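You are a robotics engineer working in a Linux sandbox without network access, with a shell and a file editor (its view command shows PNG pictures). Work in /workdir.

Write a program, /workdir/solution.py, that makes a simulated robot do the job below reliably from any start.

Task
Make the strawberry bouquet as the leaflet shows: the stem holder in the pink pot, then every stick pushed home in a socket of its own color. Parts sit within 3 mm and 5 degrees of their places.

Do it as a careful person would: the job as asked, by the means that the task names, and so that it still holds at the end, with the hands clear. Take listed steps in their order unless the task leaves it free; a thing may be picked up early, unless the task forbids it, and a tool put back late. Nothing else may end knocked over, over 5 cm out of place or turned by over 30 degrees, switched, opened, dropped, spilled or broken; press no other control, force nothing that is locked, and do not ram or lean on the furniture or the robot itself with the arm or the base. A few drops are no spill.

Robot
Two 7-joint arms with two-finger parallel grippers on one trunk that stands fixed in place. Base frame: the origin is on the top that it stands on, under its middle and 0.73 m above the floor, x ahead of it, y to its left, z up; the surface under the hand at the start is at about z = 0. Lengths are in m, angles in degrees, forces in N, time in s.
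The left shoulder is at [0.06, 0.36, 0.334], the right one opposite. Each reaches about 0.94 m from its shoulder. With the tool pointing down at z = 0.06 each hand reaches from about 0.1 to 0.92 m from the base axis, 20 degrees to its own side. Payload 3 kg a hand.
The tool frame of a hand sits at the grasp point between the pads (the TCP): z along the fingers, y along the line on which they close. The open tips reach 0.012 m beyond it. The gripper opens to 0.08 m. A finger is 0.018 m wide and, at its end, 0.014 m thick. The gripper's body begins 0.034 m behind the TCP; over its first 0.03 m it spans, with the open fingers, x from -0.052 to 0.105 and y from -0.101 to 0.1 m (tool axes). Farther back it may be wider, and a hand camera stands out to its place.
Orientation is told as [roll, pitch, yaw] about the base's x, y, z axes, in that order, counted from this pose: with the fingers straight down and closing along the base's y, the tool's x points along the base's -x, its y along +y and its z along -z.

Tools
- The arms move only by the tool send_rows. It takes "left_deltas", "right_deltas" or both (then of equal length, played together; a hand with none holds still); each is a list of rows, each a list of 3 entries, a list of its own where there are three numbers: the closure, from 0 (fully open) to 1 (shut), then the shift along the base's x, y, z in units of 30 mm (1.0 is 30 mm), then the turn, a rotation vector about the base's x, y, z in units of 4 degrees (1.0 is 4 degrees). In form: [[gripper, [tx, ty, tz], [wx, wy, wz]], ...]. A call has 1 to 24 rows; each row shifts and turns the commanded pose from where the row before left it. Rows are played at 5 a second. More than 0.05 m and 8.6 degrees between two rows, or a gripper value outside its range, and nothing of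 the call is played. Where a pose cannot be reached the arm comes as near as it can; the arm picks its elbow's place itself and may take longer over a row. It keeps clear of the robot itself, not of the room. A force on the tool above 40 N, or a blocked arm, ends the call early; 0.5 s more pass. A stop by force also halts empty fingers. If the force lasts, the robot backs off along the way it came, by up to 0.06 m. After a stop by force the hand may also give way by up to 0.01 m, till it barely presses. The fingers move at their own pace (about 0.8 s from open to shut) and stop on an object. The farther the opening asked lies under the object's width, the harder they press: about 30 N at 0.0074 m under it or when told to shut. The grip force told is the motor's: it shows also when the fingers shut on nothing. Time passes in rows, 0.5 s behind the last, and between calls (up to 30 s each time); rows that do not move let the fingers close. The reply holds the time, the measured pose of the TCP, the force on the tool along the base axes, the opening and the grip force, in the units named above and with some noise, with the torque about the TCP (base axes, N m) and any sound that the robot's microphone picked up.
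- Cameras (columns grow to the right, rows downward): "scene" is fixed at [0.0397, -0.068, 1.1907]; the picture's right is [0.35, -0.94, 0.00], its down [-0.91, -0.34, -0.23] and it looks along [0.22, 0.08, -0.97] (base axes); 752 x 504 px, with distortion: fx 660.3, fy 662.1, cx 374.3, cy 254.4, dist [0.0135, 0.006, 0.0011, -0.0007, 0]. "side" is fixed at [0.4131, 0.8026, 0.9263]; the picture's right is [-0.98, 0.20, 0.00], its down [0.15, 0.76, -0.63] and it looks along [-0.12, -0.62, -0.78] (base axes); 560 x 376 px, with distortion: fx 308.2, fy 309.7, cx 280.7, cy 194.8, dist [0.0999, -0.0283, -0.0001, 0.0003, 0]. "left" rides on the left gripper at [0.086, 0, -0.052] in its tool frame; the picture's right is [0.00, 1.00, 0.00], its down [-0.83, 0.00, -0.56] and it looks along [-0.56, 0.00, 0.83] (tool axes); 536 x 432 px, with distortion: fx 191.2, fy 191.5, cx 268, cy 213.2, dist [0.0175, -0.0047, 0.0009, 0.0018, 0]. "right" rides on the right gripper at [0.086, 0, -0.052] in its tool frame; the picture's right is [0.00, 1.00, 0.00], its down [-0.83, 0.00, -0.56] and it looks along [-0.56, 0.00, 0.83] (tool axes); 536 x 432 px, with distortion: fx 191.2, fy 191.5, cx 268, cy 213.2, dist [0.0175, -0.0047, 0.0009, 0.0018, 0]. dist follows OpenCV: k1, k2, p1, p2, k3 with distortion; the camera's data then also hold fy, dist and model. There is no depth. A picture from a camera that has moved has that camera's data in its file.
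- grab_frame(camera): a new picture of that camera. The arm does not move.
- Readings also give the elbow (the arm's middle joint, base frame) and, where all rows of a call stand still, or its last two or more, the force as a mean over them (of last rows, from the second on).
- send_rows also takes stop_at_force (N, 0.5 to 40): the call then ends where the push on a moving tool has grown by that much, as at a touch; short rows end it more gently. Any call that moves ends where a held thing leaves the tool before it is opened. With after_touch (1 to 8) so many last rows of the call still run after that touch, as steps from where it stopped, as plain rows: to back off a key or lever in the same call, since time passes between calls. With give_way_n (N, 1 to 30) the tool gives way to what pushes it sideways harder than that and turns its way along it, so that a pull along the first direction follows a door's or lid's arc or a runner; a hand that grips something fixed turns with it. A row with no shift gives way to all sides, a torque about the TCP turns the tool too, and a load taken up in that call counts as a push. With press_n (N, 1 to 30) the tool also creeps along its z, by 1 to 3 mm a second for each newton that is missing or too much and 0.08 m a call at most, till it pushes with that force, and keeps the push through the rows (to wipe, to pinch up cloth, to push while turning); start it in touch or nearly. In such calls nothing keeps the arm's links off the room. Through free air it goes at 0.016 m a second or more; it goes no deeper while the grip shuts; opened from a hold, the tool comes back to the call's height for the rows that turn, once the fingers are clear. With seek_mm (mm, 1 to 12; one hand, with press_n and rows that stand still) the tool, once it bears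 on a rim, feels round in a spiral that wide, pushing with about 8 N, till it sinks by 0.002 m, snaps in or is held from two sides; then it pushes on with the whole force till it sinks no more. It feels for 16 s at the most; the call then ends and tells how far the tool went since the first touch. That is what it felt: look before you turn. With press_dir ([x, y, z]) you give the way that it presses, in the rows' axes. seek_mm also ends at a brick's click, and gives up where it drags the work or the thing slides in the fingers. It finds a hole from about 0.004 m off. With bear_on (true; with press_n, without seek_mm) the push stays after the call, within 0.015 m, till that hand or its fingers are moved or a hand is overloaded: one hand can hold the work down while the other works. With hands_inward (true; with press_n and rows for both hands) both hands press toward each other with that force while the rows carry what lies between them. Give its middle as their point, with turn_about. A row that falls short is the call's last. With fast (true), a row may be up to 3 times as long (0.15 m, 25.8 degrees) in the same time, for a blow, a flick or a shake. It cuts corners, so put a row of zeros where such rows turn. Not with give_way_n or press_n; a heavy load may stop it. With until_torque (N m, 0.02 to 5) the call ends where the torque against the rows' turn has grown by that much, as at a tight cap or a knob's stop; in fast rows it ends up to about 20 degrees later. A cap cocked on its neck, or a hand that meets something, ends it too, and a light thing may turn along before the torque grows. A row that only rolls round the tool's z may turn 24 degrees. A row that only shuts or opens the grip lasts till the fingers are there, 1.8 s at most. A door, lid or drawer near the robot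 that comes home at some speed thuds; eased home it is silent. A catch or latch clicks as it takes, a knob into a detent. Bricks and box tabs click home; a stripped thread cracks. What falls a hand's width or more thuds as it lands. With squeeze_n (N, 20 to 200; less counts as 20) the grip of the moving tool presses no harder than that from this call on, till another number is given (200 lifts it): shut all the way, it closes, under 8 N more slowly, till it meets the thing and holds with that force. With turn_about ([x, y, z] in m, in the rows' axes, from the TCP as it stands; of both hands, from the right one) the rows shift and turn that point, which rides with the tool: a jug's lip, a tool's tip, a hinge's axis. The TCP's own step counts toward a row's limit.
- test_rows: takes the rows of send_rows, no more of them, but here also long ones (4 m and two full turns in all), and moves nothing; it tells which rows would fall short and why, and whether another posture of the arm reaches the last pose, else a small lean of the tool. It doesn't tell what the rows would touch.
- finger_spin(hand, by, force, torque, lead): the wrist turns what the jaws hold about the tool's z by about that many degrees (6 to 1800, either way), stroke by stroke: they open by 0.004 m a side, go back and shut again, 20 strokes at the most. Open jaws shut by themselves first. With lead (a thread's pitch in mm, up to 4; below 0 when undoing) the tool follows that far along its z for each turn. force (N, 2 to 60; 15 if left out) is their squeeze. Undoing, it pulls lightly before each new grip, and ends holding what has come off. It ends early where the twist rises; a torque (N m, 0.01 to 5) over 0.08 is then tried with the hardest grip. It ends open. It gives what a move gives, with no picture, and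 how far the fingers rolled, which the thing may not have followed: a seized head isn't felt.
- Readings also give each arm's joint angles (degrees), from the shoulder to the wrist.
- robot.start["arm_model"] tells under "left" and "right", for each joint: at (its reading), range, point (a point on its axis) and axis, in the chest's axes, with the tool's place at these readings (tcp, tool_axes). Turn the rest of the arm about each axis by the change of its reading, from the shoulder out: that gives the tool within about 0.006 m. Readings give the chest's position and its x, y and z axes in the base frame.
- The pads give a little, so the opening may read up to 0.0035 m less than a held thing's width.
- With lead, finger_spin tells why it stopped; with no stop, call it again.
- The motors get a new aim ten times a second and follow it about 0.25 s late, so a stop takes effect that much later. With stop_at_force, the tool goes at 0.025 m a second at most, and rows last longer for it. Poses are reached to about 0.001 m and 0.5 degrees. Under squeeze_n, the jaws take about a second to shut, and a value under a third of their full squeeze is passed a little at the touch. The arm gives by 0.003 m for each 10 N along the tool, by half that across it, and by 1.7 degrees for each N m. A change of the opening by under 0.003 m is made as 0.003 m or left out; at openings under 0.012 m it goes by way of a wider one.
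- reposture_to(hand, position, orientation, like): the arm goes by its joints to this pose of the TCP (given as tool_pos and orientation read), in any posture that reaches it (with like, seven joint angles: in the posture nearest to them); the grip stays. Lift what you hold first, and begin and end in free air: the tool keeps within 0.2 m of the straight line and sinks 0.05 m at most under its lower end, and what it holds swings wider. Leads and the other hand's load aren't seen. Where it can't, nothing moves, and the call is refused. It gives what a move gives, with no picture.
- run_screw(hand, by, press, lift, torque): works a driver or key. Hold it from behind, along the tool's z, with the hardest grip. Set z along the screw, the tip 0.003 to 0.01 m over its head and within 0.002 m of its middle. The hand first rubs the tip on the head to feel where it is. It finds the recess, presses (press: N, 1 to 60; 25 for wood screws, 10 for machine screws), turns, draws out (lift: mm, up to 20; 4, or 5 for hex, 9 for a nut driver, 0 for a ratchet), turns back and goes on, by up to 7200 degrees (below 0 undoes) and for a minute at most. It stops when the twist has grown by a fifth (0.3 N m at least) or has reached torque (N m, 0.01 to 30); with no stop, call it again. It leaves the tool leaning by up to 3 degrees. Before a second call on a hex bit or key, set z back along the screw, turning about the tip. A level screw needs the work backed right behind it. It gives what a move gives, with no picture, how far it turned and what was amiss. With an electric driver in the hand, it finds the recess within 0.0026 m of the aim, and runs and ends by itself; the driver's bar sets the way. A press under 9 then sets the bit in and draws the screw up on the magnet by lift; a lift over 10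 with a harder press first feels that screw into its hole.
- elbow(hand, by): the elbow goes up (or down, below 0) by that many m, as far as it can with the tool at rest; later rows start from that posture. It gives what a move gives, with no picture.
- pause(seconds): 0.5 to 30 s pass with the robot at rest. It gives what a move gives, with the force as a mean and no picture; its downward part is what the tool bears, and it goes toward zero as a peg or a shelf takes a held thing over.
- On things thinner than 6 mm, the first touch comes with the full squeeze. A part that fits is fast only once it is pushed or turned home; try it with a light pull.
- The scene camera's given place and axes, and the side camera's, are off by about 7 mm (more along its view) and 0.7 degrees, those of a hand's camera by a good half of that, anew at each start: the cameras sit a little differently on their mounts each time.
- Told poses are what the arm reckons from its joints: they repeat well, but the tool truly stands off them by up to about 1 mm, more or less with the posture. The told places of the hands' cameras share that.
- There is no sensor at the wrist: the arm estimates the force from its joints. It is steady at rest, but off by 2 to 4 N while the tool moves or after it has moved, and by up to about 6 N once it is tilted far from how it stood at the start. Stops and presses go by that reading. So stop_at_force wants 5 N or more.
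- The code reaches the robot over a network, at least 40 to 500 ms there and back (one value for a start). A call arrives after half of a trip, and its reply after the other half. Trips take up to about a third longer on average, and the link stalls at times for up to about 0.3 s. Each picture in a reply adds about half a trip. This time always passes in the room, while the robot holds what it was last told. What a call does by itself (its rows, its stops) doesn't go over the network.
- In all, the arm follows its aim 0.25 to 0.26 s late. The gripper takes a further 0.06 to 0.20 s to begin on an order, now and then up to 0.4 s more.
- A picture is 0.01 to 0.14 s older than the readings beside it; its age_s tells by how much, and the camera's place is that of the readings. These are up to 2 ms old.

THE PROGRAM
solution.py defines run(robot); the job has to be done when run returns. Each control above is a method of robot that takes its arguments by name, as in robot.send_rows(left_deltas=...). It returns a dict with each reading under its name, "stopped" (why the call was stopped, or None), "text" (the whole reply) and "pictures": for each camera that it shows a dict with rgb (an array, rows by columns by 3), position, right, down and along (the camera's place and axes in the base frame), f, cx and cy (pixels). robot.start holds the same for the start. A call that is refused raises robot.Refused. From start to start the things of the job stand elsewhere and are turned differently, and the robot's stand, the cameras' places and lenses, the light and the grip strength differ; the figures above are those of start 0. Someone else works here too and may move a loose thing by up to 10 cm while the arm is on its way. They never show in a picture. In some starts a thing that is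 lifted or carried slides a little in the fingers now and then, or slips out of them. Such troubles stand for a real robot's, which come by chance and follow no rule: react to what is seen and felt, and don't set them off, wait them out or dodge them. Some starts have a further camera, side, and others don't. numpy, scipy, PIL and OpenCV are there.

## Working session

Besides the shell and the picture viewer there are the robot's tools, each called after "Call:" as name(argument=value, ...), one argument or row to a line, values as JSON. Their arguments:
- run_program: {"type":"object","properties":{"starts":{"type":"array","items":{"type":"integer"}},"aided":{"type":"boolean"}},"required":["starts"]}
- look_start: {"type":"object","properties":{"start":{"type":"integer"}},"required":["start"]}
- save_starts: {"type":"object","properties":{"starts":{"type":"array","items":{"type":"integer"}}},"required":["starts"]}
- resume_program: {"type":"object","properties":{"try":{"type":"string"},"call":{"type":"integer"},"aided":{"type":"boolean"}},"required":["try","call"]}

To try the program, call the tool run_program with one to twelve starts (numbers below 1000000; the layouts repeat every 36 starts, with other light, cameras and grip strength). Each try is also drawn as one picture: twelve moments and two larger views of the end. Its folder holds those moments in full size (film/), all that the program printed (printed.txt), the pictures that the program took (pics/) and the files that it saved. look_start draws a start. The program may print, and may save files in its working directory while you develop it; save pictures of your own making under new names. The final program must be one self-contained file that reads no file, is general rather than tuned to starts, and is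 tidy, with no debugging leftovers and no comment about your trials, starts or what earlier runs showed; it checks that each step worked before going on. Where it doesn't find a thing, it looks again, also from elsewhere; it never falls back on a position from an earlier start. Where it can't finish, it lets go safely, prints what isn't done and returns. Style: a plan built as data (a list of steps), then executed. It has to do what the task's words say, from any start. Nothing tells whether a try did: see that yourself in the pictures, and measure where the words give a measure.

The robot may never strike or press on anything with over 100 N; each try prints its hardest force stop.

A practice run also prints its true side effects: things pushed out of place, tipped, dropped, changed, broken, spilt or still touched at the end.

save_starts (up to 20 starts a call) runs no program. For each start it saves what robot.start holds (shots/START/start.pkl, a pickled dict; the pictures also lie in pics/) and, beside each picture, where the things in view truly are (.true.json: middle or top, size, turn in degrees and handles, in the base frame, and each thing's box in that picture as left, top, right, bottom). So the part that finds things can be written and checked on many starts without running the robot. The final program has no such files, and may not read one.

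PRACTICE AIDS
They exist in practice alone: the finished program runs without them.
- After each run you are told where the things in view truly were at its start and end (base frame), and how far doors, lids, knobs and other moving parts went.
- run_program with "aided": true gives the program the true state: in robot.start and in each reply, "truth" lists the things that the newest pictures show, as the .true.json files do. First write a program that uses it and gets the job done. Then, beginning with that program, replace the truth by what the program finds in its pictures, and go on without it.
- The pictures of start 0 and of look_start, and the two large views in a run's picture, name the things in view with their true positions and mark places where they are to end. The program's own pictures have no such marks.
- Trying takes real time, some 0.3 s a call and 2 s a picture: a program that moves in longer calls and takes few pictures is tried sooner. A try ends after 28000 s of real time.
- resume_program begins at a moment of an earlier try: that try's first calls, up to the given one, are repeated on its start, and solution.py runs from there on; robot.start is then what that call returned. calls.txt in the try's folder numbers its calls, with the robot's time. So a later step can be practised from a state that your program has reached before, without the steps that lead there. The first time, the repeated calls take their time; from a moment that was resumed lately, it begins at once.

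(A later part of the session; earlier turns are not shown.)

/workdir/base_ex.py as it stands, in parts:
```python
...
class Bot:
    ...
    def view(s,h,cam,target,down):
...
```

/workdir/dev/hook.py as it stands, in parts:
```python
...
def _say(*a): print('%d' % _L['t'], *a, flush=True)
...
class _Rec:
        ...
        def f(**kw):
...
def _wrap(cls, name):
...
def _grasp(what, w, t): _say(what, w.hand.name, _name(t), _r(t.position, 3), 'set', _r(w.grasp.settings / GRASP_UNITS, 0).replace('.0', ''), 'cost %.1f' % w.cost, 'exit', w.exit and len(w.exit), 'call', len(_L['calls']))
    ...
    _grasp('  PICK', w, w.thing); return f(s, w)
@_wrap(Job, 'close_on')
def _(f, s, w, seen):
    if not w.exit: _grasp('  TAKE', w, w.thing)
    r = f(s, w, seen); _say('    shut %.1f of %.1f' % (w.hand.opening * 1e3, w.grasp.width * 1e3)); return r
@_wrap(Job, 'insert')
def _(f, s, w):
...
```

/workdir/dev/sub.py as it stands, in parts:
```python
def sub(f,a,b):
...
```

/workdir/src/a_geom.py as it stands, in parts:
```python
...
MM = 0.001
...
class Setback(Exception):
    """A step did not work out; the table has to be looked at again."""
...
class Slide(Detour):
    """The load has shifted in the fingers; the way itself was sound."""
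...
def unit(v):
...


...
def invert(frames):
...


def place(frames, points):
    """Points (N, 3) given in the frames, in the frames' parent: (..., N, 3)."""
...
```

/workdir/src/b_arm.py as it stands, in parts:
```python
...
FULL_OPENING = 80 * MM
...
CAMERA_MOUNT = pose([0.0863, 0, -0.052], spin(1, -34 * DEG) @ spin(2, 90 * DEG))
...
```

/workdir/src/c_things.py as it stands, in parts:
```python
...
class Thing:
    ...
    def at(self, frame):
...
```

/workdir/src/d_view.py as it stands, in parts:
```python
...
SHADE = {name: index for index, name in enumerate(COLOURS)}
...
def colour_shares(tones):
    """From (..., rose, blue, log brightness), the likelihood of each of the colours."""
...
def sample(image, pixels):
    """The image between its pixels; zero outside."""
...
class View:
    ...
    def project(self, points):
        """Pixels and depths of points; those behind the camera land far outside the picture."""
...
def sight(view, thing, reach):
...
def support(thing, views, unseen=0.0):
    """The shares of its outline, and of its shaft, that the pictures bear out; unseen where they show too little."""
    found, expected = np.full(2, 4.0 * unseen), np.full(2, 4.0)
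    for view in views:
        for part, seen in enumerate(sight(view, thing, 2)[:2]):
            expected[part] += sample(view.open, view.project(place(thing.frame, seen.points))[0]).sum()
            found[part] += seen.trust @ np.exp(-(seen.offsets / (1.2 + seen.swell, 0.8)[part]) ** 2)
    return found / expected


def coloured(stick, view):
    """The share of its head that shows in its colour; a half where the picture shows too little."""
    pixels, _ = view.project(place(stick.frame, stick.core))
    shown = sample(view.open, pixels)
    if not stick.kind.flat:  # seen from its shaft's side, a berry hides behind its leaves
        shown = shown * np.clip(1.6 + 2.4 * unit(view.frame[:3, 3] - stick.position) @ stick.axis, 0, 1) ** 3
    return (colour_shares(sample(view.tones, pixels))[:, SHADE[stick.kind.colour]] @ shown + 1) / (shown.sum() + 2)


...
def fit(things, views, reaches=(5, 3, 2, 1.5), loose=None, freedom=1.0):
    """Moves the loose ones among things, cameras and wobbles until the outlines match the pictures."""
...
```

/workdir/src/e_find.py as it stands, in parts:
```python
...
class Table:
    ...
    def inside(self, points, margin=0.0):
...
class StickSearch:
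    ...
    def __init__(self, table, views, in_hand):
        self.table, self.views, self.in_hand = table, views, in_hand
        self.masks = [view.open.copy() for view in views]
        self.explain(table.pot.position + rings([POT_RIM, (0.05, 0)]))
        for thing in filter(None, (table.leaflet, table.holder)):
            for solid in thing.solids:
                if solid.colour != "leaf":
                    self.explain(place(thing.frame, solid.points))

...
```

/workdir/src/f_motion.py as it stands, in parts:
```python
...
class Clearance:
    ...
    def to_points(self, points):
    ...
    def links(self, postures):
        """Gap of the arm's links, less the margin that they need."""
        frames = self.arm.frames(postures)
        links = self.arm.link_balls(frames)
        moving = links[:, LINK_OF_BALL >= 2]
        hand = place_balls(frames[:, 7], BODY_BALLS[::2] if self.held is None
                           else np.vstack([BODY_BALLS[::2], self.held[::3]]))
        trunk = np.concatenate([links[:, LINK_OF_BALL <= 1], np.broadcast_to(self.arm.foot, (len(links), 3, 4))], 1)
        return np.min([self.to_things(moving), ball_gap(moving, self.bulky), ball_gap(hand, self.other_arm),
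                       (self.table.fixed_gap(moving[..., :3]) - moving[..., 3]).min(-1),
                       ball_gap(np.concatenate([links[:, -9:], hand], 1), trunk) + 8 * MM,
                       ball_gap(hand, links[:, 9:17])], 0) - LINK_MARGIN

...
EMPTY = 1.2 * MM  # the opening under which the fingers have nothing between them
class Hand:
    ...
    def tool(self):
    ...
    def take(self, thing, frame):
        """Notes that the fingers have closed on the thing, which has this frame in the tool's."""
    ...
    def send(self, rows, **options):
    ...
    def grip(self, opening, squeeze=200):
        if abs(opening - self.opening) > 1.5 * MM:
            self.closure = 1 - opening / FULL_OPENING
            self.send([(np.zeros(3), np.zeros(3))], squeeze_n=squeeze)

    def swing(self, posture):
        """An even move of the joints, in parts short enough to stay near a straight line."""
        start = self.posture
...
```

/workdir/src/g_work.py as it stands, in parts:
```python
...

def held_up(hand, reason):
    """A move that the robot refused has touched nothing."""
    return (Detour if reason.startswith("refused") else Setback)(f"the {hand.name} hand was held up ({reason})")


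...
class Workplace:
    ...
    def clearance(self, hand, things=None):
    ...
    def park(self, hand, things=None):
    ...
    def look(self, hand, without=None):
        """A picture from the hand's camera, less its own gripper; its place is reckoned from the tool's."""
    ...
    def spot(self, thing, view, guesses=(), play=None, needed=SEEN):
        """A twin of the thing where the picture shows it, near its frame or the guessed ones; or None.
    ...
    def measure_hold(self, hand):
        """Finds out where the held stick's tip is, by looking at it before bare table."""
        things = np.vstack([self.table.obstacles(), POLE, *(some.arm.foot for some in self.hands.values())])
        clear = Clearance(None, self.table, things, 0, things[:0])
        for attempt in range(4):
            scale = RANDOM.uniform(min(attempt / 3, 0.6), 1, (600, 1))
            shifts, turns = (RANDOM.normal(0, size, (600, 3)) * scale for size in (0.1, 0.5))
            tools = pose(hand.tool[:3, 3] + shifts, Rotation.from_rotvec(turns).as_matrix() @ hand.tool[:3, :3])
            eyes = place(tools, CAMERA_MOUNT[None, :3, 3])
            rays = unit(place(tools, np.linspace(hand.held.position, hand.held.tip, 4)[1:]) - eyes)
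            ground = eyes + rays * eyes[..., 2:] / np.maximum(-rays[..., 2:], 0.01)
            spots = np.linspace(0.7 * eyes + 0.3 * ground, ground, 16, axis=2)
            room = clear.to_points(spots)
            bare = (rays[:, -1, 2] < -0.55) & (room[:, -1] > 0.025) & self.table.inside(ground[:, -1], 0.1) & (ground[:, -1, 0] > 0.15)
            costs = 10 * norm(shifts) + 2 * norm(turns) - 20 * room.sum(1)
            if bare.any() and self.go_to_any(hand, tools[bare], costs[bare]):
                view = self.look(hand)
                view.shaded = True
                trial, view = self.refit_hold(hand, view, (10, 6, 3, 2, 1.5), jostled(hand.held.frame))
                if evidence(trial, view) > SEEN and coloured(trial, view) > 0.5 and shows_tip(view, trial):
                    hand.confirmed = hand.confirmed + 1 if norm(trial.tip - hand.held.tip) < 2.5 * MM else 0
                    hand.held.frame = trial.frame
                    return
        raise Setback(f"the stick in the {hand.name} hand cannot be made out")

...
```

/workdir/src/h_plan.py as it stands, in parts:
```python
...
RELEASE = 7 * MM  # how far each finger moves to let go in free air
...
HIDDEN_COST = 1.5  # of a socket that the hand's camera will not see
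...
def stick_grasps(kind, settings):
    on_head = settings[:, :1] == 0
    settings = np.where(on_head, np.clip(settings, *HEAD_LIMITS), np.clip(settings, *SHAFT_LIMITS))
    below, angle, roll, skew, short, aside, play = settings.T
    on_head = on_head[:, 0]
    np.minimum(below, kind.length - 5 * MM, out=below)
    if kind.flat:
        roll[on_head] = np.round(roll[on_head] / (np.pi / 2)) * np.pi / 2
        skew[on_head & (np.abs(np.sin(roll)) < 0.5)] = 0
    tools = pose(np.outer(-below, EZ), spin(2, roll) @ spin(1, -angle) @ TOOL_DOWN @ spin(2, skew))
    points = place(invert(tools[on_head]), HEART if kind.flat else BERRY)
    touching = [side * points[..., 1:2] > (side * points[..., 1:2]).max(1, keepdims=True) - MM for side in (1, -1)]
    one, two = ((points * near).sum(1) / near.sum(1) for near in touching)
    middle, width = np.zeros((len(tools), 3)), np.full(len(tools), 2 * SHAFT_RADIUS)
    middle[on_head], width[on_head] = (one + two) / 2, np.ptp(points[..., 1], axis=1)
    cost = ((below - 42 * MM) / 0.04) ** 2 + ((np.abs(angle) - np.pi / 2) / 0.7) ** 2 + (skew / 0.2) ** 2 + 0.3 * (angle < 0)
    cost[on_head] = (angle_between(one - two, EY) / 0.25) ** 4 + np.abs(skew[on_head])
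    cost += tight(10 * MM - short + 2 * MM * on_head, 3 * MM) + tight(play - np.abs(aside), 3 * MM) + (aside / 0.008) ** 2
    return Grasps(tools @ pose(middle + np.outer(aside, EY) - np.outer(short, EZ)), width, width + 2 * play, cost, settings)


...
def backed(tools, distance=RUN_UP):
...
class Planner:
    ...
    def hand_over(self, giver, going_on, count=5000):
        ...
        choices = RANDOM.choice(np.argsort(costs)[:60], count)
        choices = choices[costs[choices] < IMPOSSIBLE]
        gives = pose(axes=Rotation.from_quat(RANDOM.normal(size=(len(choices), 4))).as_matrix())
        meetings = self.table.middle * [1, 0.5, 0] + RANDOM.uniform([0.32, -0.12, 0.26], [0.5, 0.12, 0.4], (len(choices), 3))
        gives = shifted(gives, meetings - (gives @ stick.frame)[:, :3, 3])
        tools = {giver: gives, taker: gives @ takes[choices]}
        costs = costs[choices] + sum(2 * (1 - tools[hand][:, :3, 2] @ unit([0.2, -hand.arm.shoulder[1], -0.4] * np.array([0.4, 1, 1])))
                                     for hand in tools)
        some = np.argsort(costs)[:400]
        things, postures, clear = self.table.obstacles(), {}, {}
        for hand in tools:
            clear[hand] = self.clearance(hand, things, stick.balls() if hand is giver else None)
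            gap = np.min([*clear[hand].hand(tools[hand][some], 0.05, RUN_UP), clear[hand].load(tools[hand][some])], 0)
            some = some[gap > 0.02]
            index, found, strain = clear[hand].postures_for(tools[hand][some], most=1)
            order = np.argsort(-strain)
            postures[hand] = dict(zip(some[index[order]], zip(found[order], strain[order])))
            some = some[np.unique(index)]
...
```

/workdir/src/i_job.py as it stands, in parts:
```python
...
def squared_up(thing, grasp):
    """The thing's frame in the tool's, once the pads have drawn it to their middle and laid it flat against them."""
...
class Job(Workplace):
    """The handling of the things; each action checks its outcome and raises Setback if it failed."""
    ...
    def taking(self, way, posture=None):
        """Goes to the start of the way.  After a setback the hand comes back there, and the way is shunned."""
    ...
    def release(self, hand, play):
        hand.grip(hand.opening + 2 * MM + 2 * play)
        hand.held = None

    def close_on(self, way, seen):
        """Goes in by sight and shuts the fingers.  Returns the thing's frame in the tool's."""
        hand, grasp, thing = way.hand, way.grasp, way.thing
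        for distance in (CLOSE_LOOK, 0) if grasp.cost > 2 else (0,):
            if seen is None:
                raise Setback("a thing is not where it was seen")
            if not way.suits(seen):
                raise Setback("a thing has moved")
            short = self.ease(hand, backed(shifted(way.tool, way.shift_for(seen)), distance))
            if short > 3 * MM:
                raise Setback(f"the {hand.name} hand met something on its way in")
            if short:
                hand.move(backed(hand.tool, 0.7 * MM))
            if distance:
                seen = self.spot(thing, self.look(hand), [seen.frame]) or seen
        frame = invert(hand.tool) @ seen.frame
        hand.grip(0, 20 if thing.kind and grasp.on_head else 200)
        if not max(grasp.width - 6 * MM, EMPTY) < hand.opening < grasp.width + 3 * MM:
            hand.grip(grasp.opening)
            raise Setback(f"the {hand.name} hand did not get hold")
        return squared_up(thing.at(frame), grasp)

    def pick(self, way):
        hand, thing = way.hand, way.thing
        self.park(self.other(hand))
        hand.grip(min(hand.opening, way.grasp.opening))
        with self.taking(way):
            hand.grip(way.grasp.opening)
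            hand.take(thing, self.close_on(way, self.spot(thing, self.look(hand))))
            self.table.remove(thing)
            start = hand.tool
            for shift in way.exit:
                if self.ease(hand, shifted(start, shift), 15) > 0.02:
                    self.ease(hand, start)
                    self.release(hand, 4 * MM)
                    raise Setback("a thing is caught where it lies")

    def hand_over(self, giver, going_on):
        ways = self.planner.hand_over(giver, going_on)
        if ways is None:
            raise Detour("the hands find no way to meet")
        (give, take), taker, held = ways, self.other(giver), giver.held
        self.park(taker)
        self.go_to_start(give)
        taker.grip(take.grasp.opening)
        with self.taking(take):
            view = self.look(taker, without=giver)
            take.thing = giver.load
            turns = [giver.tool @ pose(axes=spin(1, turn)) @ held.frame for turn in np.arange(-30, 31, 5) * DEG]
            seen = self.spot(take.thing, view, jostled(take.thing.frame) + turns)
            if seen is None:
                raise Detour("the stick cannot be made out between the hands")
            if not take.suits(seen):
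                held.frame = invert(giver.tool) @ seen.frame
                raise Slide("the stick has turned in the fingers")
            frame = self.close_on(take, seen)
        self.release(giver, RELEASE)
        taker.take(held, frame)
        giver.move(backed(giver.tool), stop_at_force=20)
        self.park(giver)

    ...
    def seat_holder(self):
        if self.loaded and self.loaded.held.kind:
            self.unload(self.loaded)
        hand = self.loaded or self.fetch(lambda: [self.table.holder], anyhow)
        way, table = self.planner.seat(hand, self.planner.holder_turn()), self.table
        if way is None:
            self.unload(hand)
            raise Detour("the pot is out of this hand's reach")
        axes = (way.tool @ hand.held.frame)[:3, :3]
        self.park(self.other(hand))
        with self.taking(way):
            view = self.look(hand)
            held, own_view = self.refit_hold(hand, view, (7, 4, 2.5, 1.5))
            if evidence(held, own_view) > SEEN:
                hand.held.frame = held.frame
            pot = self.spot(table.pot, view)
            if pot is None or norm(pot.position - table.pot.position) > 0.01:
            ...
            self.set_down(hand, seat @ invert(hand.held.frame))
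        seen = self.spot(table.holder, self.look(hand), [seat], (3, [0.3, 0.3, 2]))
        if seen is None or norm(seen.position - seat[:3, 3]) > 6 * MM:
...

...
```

```bash
cd /workdir; cat src/a_geom.py | sed -n 1,157p; sed -n 1,75p src/b_arm.py; cat dev/sub.py dev/par.sh
```

```text
"""Builds the strawberry bouquet: the stem holder into the pot, then every stick into its socket.

The hand cameras survey the table and a model of it is kept up to date.  For each stick a short
list of steps (pick, hand over, insert) is planned against that model and then carried out; every
step is checked by sight or by feel, and a step that fails leads to a new look and a new plan.
"""
import copy
import itertools
from contextlib import contextmanager, suppress
from dataclasses import dataclass, field, replace
from functools import cache, cached_property

import cv2
import numpy as np
from scipy import ndimage, optimize
from scipy.spatial import cKDTree
from scipy.spatial.transform import Rotation

MM = 0.001
DEG = np.pi / 180
EX, EY, EZ = np.eye(3)
HANDS = ("left", "right")
OTHER = {"left": "right", "right": "left"}
RANDOM = np.random.default_rng(0)


class Setback(Exception):
    """A step did not work out; the table has to be looked at again."""


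class Detour(Setback):
    """A way did not work out, but the table is as it was; another way can be tried at once."""


class Slide(Detour):
    """The load has shifted in the fingers; the way itself was sound."""


# ---------------------------------------------------------------------------- geometry
# Poses are 4 x 4 matrices; most helpers take whole stacks of them.

def norm(v):
    return np.linalg.norm(v, axis=-1)


def unit(v):
    v = np.asarray(v, float)
    return v / np.maximum(norm(v), 1e-12)[..., None]


def across(v, axis):
    """The part of v at right angles to a unit axis."""
    return v - axis * np.sum(v * axis, axis=-1, keepdims=True)


def angle_between(a, b):
    return np.arccos(np.clip(np.sum(unit(a) * unit(b), axis=-1), -1, 1))


def heading(azimuth, elevation=0.0):
    flat = np.cos(elevation)
    return np.stack(np.broadcast_arrays(flat * np.cos(azimuth), flat * np.sin(azimuth), np.sin(elevation)), -1)


def spin(axis, angle):
    """Rotation matrices about coordinate axis 0, 1 or 2."""
    i, j = (axis + 1) % 3, (axis + 2) % 3
    out = np.zeros(np.shape(angle) + (3, 3))
    out[..., axis, axis] = 1
    out[..., i, i] = out[..., j, j] = np.cos(angle)
    out[..., j, i] = np.sin(angle)
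    out[..., i, j] = -out[..., j, i]
    return out


def turn_onto(a, b):
    """The small rotation that takes one direction onto another."""
    return Rotation.from_rotvec(np.cross(unit(a), unit(b))).as_matrix()


def pose(position=(0, 0, 0), axes=np.eye(3)):
    position, axes = np.asarray(position, float), np.asarray(axes, float)
    out = np.zeros(np.broadcast_shapes(position.shape[:-1], axes.shape[:-2]) + (4, 4))
    out[..., :3, :3], out[..., :3, 3], out[..., 3, 3] = axes, position, 1
    return out


def axes_from(z, x_hint=(0.6, 0.48, 0.64)):
    z = unit(z)
    x = unit(across(np.asarray(x_hint, float), z))
    return np.stack(np.broadcast_arrays(x, np.cross(z, x), z), -1)


def invert(frames):
    back = np.swapaxes(frames[..., :3, :3], -1, -2)
    return pose(-np.einsum("...ij,...j->...i", back, frames[..., :3, 3]), back)


def place(frames, points):
    """Points (N, 3) given in the frames, in the frames' parent: (..., N, 3)."""
    return points @ np.swapaxes(frames[..., :3, :3], -1, -2) + frames[..., None, :3, 3]


def shifted(frames, shift):
    return pose(frames[..., :3, 3] + shift, frames[..., :3, :3])


def twisted(frame, twist):
    """The frame moved by (shift, rotation vector), both in its own axes."""
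    return frame @ pose(twist[:3], Rotation.from_rotvec(twist[3:]).as_matrix())


def offset(start, end):
    """Shift and rotation vector, in base axes, that lead from one pose to another."""
    return end[:3, 3] - start[:3, 3], Rotation.from_matrix(end[:3, :3] @ start[:3, :3].T).as_rotvec()


def between(start, end, share):
    shift, turn = offset(start, end)
    return pose(start[:3, 3] + shift * share, Rotation.from_rotvec(turn * share).as_matrix() @ start[:3, :3])


def grid(*ranges):
    """All combinations of the values, one row each."""
    return np.stack(np.meshgrid(*ranges, indexing="ij"), -1).reshape(-1, len(ranges)).astype(float)


def span(low, high, step):
    return np.linspace(low, high, max(2, int(np.ceil(abs(high - low) / step)) + 1))


def balls(centres, radius):
    """Rows of (x, y, z, radius)."""
    centres = np.reshape(centres, (-1, 3))
    return np.column_stack([centres, np.broadcast_to(radius, len(centres))])


def place_balls(frames, local):
    centres = place(frames, local[:, :3])
    return np.concatenate([centres, np.broadcast_to(local[:, 3:], centres.shape[:-1] + (1,))], -1)


def ball_gap(these, those):
    """Least distance from each set of balls (M, K, 4) to the balls (N, 4) or (M, N, 4)."""
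    a, b = these[..., :3], those[..., :3]
    squared = (a * a).sum(-1)[..., None] + (b * b).sum(-1)[..., None, :] - 2 * a @ np.swapaxes(b, -1, -2)
    gaps = np.sqrt(np.maximum(squared, 0)) - these[..., 3:] - those[..., None, :, 3]
    return gaps.min((-1, -2), initial=1.0)


def box_gap(x, y, z, box):
    """Signed distance from points to the box (x0, x1, y0, y1, z0, z1)."""
    d = [np.abs(v - (lo + hi) / 2) - (hi - lo) / 2 for v, lo, hi in zip((x, y, z), box[::2], box[1::2])]
    outside = np.sqrt(sum(np.maximum(v, 0) ** 2 for v in d))
    return outside + np.minimum(np.maximum(np.maximum(d[0], d[1]), d[2]), 0)


# ---------------------------------------------------------------------------- the arms

TOOL_DOWN = np.diag([-1.0, 1.0, -1.0])
FULL_OPENING = 80 * MM
JOINT_OFFSETS = np.array([[0, 0, 0], [0, 0, 0], [0, 0, 0], [82.5, 0, 316], [-82.5, 0, 384],
                          [0, 0, 0], [-88, 0, 107], [0, 0, 100]]) * MM
# Balls (link, x, y, z, radius) that wrap the links of the right arm; the left is its mirror image.
LINK_BALLS = np.array([
    [0, 0, 0, -165, 62], [0, 0, -10, -110, 64], [0, 0, -35, -55, 64], [0, 0, -68, 0, 64],
    [1, 0, 20, 0, 64], [1, 0, 68, 0, 64], [1, 0, 35, 55, 64], [1, 0, 10, 110, 62], [1, 0, 0, 165, 60],
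    [2, 0, 0, 220, 60], [2, 30, 15, 270, 62], [2, 82, 55, 316, 60],
    [3, 0, -55, 0, 60], [3, 0, 0, 0, 58], [3, -45, -20, 45, 62], [3, -82, 0, 95, 60],
    [4, 0, 0, -235, 58], [4, 0, 25, -185, 52], [4, 0, 60, -140, 42], [4, 0, 82, -95, 40],
    [4, 0, 88, -50, 44], [4, 0, 78, 0, 52], [4, 0, 30, 0, 56],
    [5, 0, -5, 0, 54], [5, -45, 0, -15, 54], [5, -88, 0, -35, 50], [5, -88, 0, 0, 50], [5, -88, 0, 35, 48]])
LINK_OF_BALL = LINK_BALLS[:, 0]
# Boxes of the gripper in the tool frame, mirrored in y: body, collar, block, camera, stalk, wrist.
BODY_BOXES = np.array([
    [-21, 21, -103, 103, -125, -34], [-30, 30, -40, 40, -115, -70], [-53, -20, -19, 19, -87, -45],
    [74, 112, -15, 15, -86, -51], [20, 80, -6, 6, -103, -70], [-45, 45, -45, 45, -165, -111],
    [-26, 26, -95, 95, -163, -118]]) * MM
# Boxes of a finger, with y counted from its pad.
FINGER_BOXES = np.array([[-9, 9, 0, 14, -6, 12], [-10, 10, 1, 20, -18, -6], [-11, 11, 4, 27, -36, -18]]) * MM
BODY_CORNERS, FINGER_CORNERS = (np.vstack([grid(box[:2], box[2:4], box[4:]) for box in boxes])
                                for boxes in (BODY_BOXES, FINGER_BOXES))
BODY_BALLS = np.vstack([
    balls(grid([0], span(-84, 84, 28), [-54, -80, -106]), 25), balls([[-35, 0, -58], [-35, 0, -76]], 25),
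    balls([94, 0, -68], 23), balls([[35, 0, -95], [50, 0, -88], [65, 0, -81]], 10),
    balls([0, 0, -138], 52), balls([[0, -68, -140], [0, 68, -140]], 30)]) * MM
FINGER_BALLS = np.array([[0, 7, 4, 11], [0, 10, -8, 11], [0, 16, -20, 12], [0, 17, -30, 12]]) * MM
# The camera's frame (right, down, along) in the tool frame, as built.
CAMERA_MOUNT = pose([0.0863, 0, -0.052], spin(1, -34 * DEG) @ spin(2, 90 * DEG))


def both_fingers(points, opening):
    """Points or balls of one finger, for both fingers at one or more openings."""
    one = points + np.multiply.outer(opening, np.eye(points.shape[1])[1] / 2)[..., None, :]
    return np.concatenate([one, one * (1 - 2 * np.eye(points.shape[1])[1])], -2)


def hand_balls(opening):
    return np.vstack([BODY_BALLS, both_fingers(FINGER_BALLS, opening)])


def hand_gaps(tools, opening, things, way_in=0.0, shut_to=None):
    """Least distance of the fingers and of the body from the balls, for each tool pose.

    way_in adds the room swept while coming in along the tool's z, shut_to that swept by closing.
    """
    fingers, body = np.full((2, len(tools)), 0.04)
    outer, inner = (np.broadcast_to(gap, len(tools)).astype(np.float32) / 2
                    for gap in (opening, opening if shut_to is None else shut_to))
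    chunk = max(1, 200000 // max(len(things), 1))
    for first in range(0, len(tools), chunk):
        local = place(invert(tools[first:first + chunk]), things[:, :3]).astype(np.float32)
        x, y, z = local[..., 0], np.abs(local[..., 1]), local[..., 2]
        reach = things[:, 3] + 0.04
        which, ball = np.nonzero((x > -0.053 - reach) & (x < 0.112 + reach) & (y < 0.103 + reach)
                                 & (z < 0.012 + reach) & (z > -0.165 - way_in - reach))
        x, y, z, which = x[which, ball], y[which, ball], z[which, ball], which + first
        for out, boxes, low, high in ((fingers, FINGER_BOXES, inner[which], outer[which]), (body, BODY_BOXES, 0, 0)):
            gaps = np.min([box_gap(x, y, z, (x0, x1, y0 + low, y1 + high, z0 - way_in, z1))
                           for x0, x1, y0, y1, z0, z1 in boxes.tolist()], 0)
            np.minimum.at(out, which, gaps - things[ball, 3])
    return fingers, body


class Arm:
    """Kinematics of one arm.  Postures are in radians, with the same sense on both sides."""

    def __init__(self, name, start):
        model = start["arm_model"][name]
        self.name = name
        self.sense = np.array([-1, 1, -1, 1, -1, 1, -1]) if name == "left" else np.ones(7)
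        self.shoulder = np.array(model["point"][0]) + start["chest position"]
def sub(f,a,b):
    f='/workdir/'+f; s=open(f).read(); assert s.count(a)==1,(f,s.count(a),a); open(f,'w').write(s.replace(a,b))
# par.sh script ks... : runs script over the ks on two cores
export OMP_NUM_THREADS=1; cd /workdir; S=$1; shift; printf '%s\n' "$@" | xargs -P2 -I{} python3 $S {} 2>&1
```

```bash
cd /workdir; cat > /tmp/e1.py <<'EOF'
exec(open('dev/sub.py').read())
sub('src/f_motion.py', "trunk) + 8 * MM,", "trunk) - 12 * MM,")
sub('src/f_motion.py', """            self.closure = 1 - opening / FULL_OPENING
            self.send([(np.zeros(3), np.zeros(3))], squeeze_n=squeeze)
""", """            self.closure = 1 - opening / FULL_OPENING
            for _ in range(2):
                if not self.send([(np.zeros(3), np.zeros(3))], squeeze_n=squeeze):
                    break
""")
# pick / hand-over
sub('src/i_job.py', '''    def close_on(self, way, seen):
        """Goes in by sight and shuts the fingers.  Returns the thing's frame in the tool's."""
''', '''    def go_in(self, way, seen):
        """Brings the open fingers round the thing by sight.  Returns its frame in the tool's."""
''')
sub('src/i_job.py', '''        frame = invert(hand.tool) @ seen.frame
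        hand.grip(0, 20 if thing.kind and grasp.on_head else 200)
        if not max(grasp.width - 6 * MM, EMPTY) < hand.opening < grasp.width + 3 * MM:
            hand.grip(grasp.opening)
            raise Setback(f"the {hand.name} hand did not get hold")
        return squared_up(thing.at(frame), grasp)
''', '''        return invert(hand.tool) @ seen.frame

    def shut(self, way):
        """Shuts the fingers, and tells if they stop at the thing's width."""
        hand, grasp, on_head = way.hand, way.grasp, way.thing.kind and way.grasp.on_head
        hand.grip(0, 20 if on_head else 200)
        return max(grasp.width - 6 * MM, EMPTY) < hand.opening < grasp.width + (8 if on_head else 3) * MM
''')
sub('src/i_job.py', '''        hand.grip(min(hand.opening, way.grasp.opening))
        with self.taking(way):
            hand.grip(way.grasp.opening)
            hand.take(thing, self.close_on(way, self.spot(thing, self.look(hand))))
''', '''        if self.clearance(hand).hand(hand.tool[None], hand.opening, shut_to=0)[0][0] < 3 * MM:
            self.park(hand)
        hand.grip(min(hand.opening, way.grasp.opening))
        with self.taking(way):
            hand.grip(way.grasp.opening)
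            frame = self.go_in(way, self.spot(thing, self.look(hand)))
            if not self.shut(way):
                hand.grip(way.grasp.opening)
                raise Setback(f"the {hand.name} hand did not get hold")
            hand.take(thing, squared_up(thing.at(frame), way.grasp))
''')
sub('src/i_job.py', '''                held.frame = invert(giver.tool) @ seen.frame
                raise Slide("the stick has turned in the fingers")
            frame = self.close_on(take, seen)
        self.release(giver, RELEASE)
        taker.take(held, frame)
''', '''                seen = held.at(seen.frame)
                fit([seen], [view, self.look(giver, without=giver)], (10, 6, 3, 2), freedom=3)
                held.frame = invert(giver.tool) @ seen.frame
                raise Slide("the stick has turned in the fingers")
            frame = self.go_in(take, seen)
            giver.held = None  # the taker may draw the stick out of the giver's fingers
            if not self.shut(take) and (giver.opening > EMPTY or taker.opening < EMPTY):
                giver.held = held
                taker.grip(take.grasp.opening)
                raise Setback(f"the {taker.name} hand did not get hold")
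        taker.take(held, squared_up(held.at(frame), take.grasp))
        self.release(giver, RELEASE)
''')
sub('src/i_job.py', "self.look(hand), [seat], (3, [0.3, 0.3, 2]))", "self.look(hand), [seat])")
sub('src/i_job.py', """        hand.grip(hand.opening + 2 * MM + 2 * play)
        hand.held = None
""", """        hand.held = None
        hand.grip(hand.opening + 2 * MM + 2 * play)
""")
# measure_hold
sub('src/g_work.py', '''            rays = unit(place(tools, np.linspace(hand.held.position, hand.held.tip, 4)[1:]) - eyes)
            ground = eyes + rays * eyes[..., 2:] / np.maximum(-rays[..., 2:], 0.01)
            spots = np.linspace(0.7 * eyes + 0.3 * ground, ground, 16, axis=2)
            room = clear.to_points(spots)
            bare = (rays[:, -1, 2] < -0.55) & (room[:, -1] > 0.025) & self.table.inside(ground[:, -1], 0.1) & (ground[:, -1, 0] > 0.15)
''', '''            ground = backdrop(eyes, place(tools, np.linspace(hand.held.position, hand.held.tip, 4)[1:]))
            room = clear.to_points(np.linspace(0.7 * eyes + 0.3 * ground, ground, 16, axis=2))
            bare = ((unit(ground - eyes)[:, -1, 2] < -0.55) & (room[:, -1] > 0.025) & self.table.inside(ground[:, -1], 0.1)
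                    & (ground[:, -1, 0] > 0.15) & (tools[:, 2, 3] < 0.55))
''')
sub('src/g_work.py', "coloured(trial, view) > 0.5 and", "coloured(trial, view) > 0.45 and")
sub('src/g_work.py', '''def held_up(hand, reason):''', '''def backdrop(eyes, points):
    """Where the lines of sight through the points meet the table's top; far away if they don't."""
    rays = unit(points - eyes)
    return eyes + rays * eyes[..., 2:] / np.maximum(-rays[..., 2:], 0.01)


def held_up(hand, reason):''')
sub('src/h_plan.py', '''        some = np.argsort(costs)[:400]
''', '''        ground = backdrop(place(backed(tools[taker]), CAMERA_MOUNT[None, :3, 3])[:, 0], meetings)
        costs += HIDDEN_COST * ~(self.table.inside(ground, 0.03) & (np.abs(ground[:, 0] - self.table.middle[0] - 0.25) < 0.25))
        some = np.argsort(costs)[:400]
''')
sub('src/h_plan.py', "** 4 + np.abs(skew[on_head])\n", "** 4 + np.abs(skew[on_head]) + (skew[on_head] / 0.6) ** 4\n")
sub('src/d_view.py', '''    shown = sample(view.open, pixels)
    if not stick.kind.flat:''', '''    shown, tones = sample(view.open, pixels), sample(view.tones, pixels)
    if stick.kind.colour != "white":  # glare has no colour
        shown = shown * (tones[:, 2] < 5.4)
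    if not stick.kind.flat:''')
sub('src/d_view.py', "colour_shares(sample(view.tones, pixels))[:, SHADE[stick.kind.colour]] @ shown", "colour_shares(tones)[:, SHADE[stick.kind.colour]] @ shown")
sub('src/d_view.py', '''            expected[part] += sample(view.open, view.project(place(thing.frame, seen.points))[0]).sum()
            found[part] += seen.trust @ np.exp(-(seen.offsets / (1.2 + seen.swell, 0.8)[part]) ** 2)
''', '''            shown = sample(view.open, view.project(place(thing.frame, seen.points))[0]).sum()
            hidden = 0.5 * unseen * (len(seen.points) - shown)
            expected[part] += shown + hidden
            found[part] += seen.trust @ np.exp(-(seen.offsets / (1.2 + seen.swell, 0.8)[part]) ** 2) + unseen * hidden
''')
sub('src/e_find.py', "filter(None, (table.leaflet, table.holder)):", "filter(None, [table.leaflet, table.holder] + table.next_door):")
sub('dev/hook.py', '''@_wrap(Job, 'close_on')
def _(f, s, w, seen):
    if not w.exit: _grasp('  TAKE', w, w.thing)
    r = f(s, w, seen); _say('    shut %.1f of %.1f' % (w.hand.opening * 1e3, w.grasp.width * 1e3)); return r
''', '''@_wrap(Job, 'go_in')
def _(f, s, w, seen):
    if not w.exit: _grasp('  TAKE', w, w.thing)
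    return f(s, w, seen)
@_wrap(Job, 'shut')
def _(f, s, w):
    r = f(s, w); _say('    shut %.1f of %.1f' % (w.hand.opening * 1e3, w.grasp.width * 1e3)); return r
''')
EOF
python3 /tmp/e1.py && bash build.sh dev/hook.py; cat dev/t_seq.py | head -60; cat dev/fake.py | head -80
```

```text
2456 solution.py
exec(open('/workdir/dev/env.py').read())
# plays the whole plan on the fitted models, with perfect execution
def desc(w): return '%s%s%d(%.1f)'%(w.hand.name[0],'H' if w.grasp.on_head else 'S',round(w.grasp.settings[1]/DEG),w.cost)
class Dry(Job):
    def __init__(s,k):
        s.table=load_table(k); s.hands=fake_hands(k); s.shunned=[]; s.out=[]; s.route_fail=0; s.views={}
    def survey(s): pass
    def clearance(s,hand,things=None):
        o=s.other(hand); b=o.arm.balls(o.posture,o.opening)
        if o.held: b=np.vstack([b,place_balls(o.arm.tool(o.posture),o.held.balls())])
        return Clearance(hand.arm,s.table,s.table.obstacles() if things is None else things,hand.opening,b,hand.held and hand.held.balls())
    def travel(s,hand,posture,things=None):
        if np.abs(hand.posture-posture).max()<.01: return
        r=s.clearance(hand,things).route(hand.posture,posture)
        if r is None: s.out.append('NOROUTE')
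        elif len(r)>3: s.out.append('~%d'%len(r))
        hand.posture=posture
    def go(s,hand,*goals):
        t=hand.arm.follow(hand.posture,*goals)
        if t is None: s.out.append('NOFOLLOW'); i,q=hand.arm.solve(goals[-1]); hand.posture=q[np.argmin(norm(q-hand.posture))]
        else: hand.posture=t[-1]
    def take(s,w,thing):
        w.hand.held=Stick(thing.kind,invert(w.grasp.tool)) if thing.kind else make_holder(invert(w.grasp.tool)); w.hand.opening=float(w.grasp.width)
    def pick(s,w):
        s.park(s.other(w.hand)); w.hand.opening=min(w.hand.opening,float(w.grasp.opening)); s.travel(w.hand,w.posture); s.go(w.hand,w.tool,*shifted(w.tool,np.array(w.exit)))
        s.take(w,w.thing); s.table.remove(w.thing); s.out.append('| '+(w.thing.kind.colour[0] if w.thing.kind else 'holder')+':'+desc(w)+'*'*(len(w.exit)>1))
    def hand_over(s,giver,going_on):
        ws=s.planner.hand_over(giver,going_on)
        if not ws: raise Setback('no meeting')
        t=s.other(giver); s.park(t); s.travel(giver,ws[0].posture); s.travel(t,ws[1].posture); s.go(t,ws[1].tool); s.take(ws[1],giver.held); giver.held=None; giver.opening+=.014
        s.go(giver,backed(ws[0].tool)); s.park(giver); s.out.append('>'+desc(ws[1]))
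    def insert(s,w):
        h=w.hand; s.park(s.other(h)); out=s.table.home(w.socket)[:3,2]; hi=s.farther(h,w.posture,out*.03); s.travel(h,w.posture if hi is None else hi); s.go(h,w.tool,backed(w.tool,BACK_OFF))
        s.table.sticks.append(Stick(h.held.kind,w.tool@h.held.frame,socket=w.socket)); h.held=None; h.opening+=.01; s.out.append('%d(%.1f)%s'%(w.socket,w.cost,'_'*(hi is None))); return True
    def lay_down(s,h):
        w=s.planner.lay_down(h)
        if not w: s.out.append('NOLAY'); return False
        s.travel(h,w.posture); s.table.sticks.append(Stick(h.held.kind,w.tool@h.held.frame)); s.out.append('LAY%s(%.1f)'%(np.round(w.tool[:2,3],2),w.cost)); h.held=None; return True
    def seat_holder(s):
        t=time.time(); turn=s.planner.holder_turn(); s.out.append('turn %.0f %.0fs'%(turn/DEG,time.time()-t)); h=s.fetch(lambda:[s.table.holder],anyhow); w=s.planner.seat(h,turn); s.travel(h,w.posture)
        s.table.holder=make_holder(w.tool@h.held.frame); h.held=None
if __name__=='__main__':
  for k in map(int,sys.argv[1:]):
    j=Dry(k); t=time.time()
    for step in PLAN:
        try:
            if step.due(j.table): step.carry_out(j)
        except Setback as e:
            j.out.append('!!! '+str(e))
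            for h in j.hands.values(): h.held=None
    print(k,'%.0fs'%(time.time()-t),*j.out,flush=True)
# runs solution.py on a purely kinematic robot with the vision's verdicts stubbed: catches slips in the code
import sys,os,time,pickle; sys.path.insert(0,'/workdir')
from lib0 import load
exec(compile(open('/workdir/solution.py').read(),'solution.py','exec'))
_e=open('/workdir/dev/env.py').read(); exec(_e[_e.index('def load_table'):_e.index('def top_map')])
K=int(sys.argv[1]); os.makedirs(f'/tmp/fake{K}',exist_ok=True); os.chdir(f'/tmp/fake{K}')
class Fake:
    class Refused(Exception): pass
    def __init__(s,k): s.start=load(k); s.r=dict(s.start); s.arms={h:Arm(h,s.start) for h in HANDS}; s.want=0
    def q(s,h): return np.array(s.r[h+'_joint angles'])*DEG*s.arms[h].sense
    def put(s,h,q):
        s.r=dict(s.r); T=s.arms[h].tool(q); s.r[h+'_tool_pos']=T[:3,3]; s.r[h+'_orientation']=Rotation.from_matrix(T[:3,:3]@TOOL_DOWN).as_euler('xyz',degrees=True); s.r[h+'_joint angles']=q/DEG*s.arms[h].sense; s.r['time_s']+=1; s.r['pictures']={}
    def reposture_to(s,hand,position,orientation,like): s.put(hand,np.array(like)*DEG*s.arms[hand].sense); return s.r
    def send_rows(s,**kw):
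        for h in HANDS:
            R=kw.get(h+'_deltas')
            if R:
                assert len(R)<=24 and all(norm(np.array(r[1]))*.03<=.05 and norm(np.array(r[2]))*4<=8.6 for r in R)
                T=s.arms[h].tool(s.q(h)); G=pose(T[:3,3]+.03*np.sum([r[1] for r in R],0),Rotation.from_rotvec(4*DEG*np.sum([r[2] for r in R],0)).as_matrix()@T[:3,:3])
                t=s.arms[h].follow(s.q(h),G)
                if t is None: print('NOFOLLOW'); i,q=s.arms[h].solve(G,slack=0); t=[q[np.argmin(norm(q-s.q(h)))]]
                s.put(h,t[-1]); s.r[h+'_opening']=.08*(1-R[-1][0]) if R[-1][0]<1 else s.want if s.r[h+'_opening']>s.want+.002 else s.r[h+'_opening']
        return s.r
    def grab_frame(s,camera):
        p=dict(s.start['pictures'][camera]); T=s.arms[camera].tool(s.q(camera))@CAMERA_MOUNT; p.update(position=T[:3,3],right=T[:3,0],down=T[:3,1],along=T[:3,2]); return dict(pictures={camera:p})
F=Fake(K); _T=[]
def read_table(views,held,earlier):
    if not _T: _T.append(load_table(K))
    return _T[0]
_fit,_evi,_st=fit,evidence,shows_tip
def fit(things,views,*a,**k): _fit([t.at(t.frame) for t in things],views[-1:],(2,))
def evidence(t,v): _evi(t,v); return .6
_col=coloured
def coloured(t,v): _col(t,v); return .8
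def shows_tip(v,t): _st(v,t); return True
_co=Job.close_on
def co(s,w,*a): F.want=float(w.grasp.width)-.001; return _co(s,w,*a)
Job.close_on=co
_ez=Job.ease
def ez(s,h,goal,*a,**k):
    r=_ez(s,h,goal,*a,**k)
    if h.held and h.held.kind and s.table.seated and min(norm(h.load.tip-(s.table.home(i)[:3,3]-s.table.home(i)[:3,2]*SOCKETS[i][0].length)) for i in range(17))<.012: return OVERSHOOT-.001
    return r
Job.ease=ez
run(F)
```

```bash
cd /workdir; python3 - <<'EOF'
exec(open('dev/sub.py').read())
sub('dev/fake.py','_co=Job.close_on','_co=Job.shut'); sub('dev/fake.py','Job.close_on=co','Job.shut=co')
EOF
time bash dev/par.sh dev/fake.py 1 4
```

```text
t 478 cpu 55 calls 623 pics 145

t 419 cpu 63 calls 545 pics 126
real	1m3.653s
user	1m57.368s
sys	0m0.880s
```

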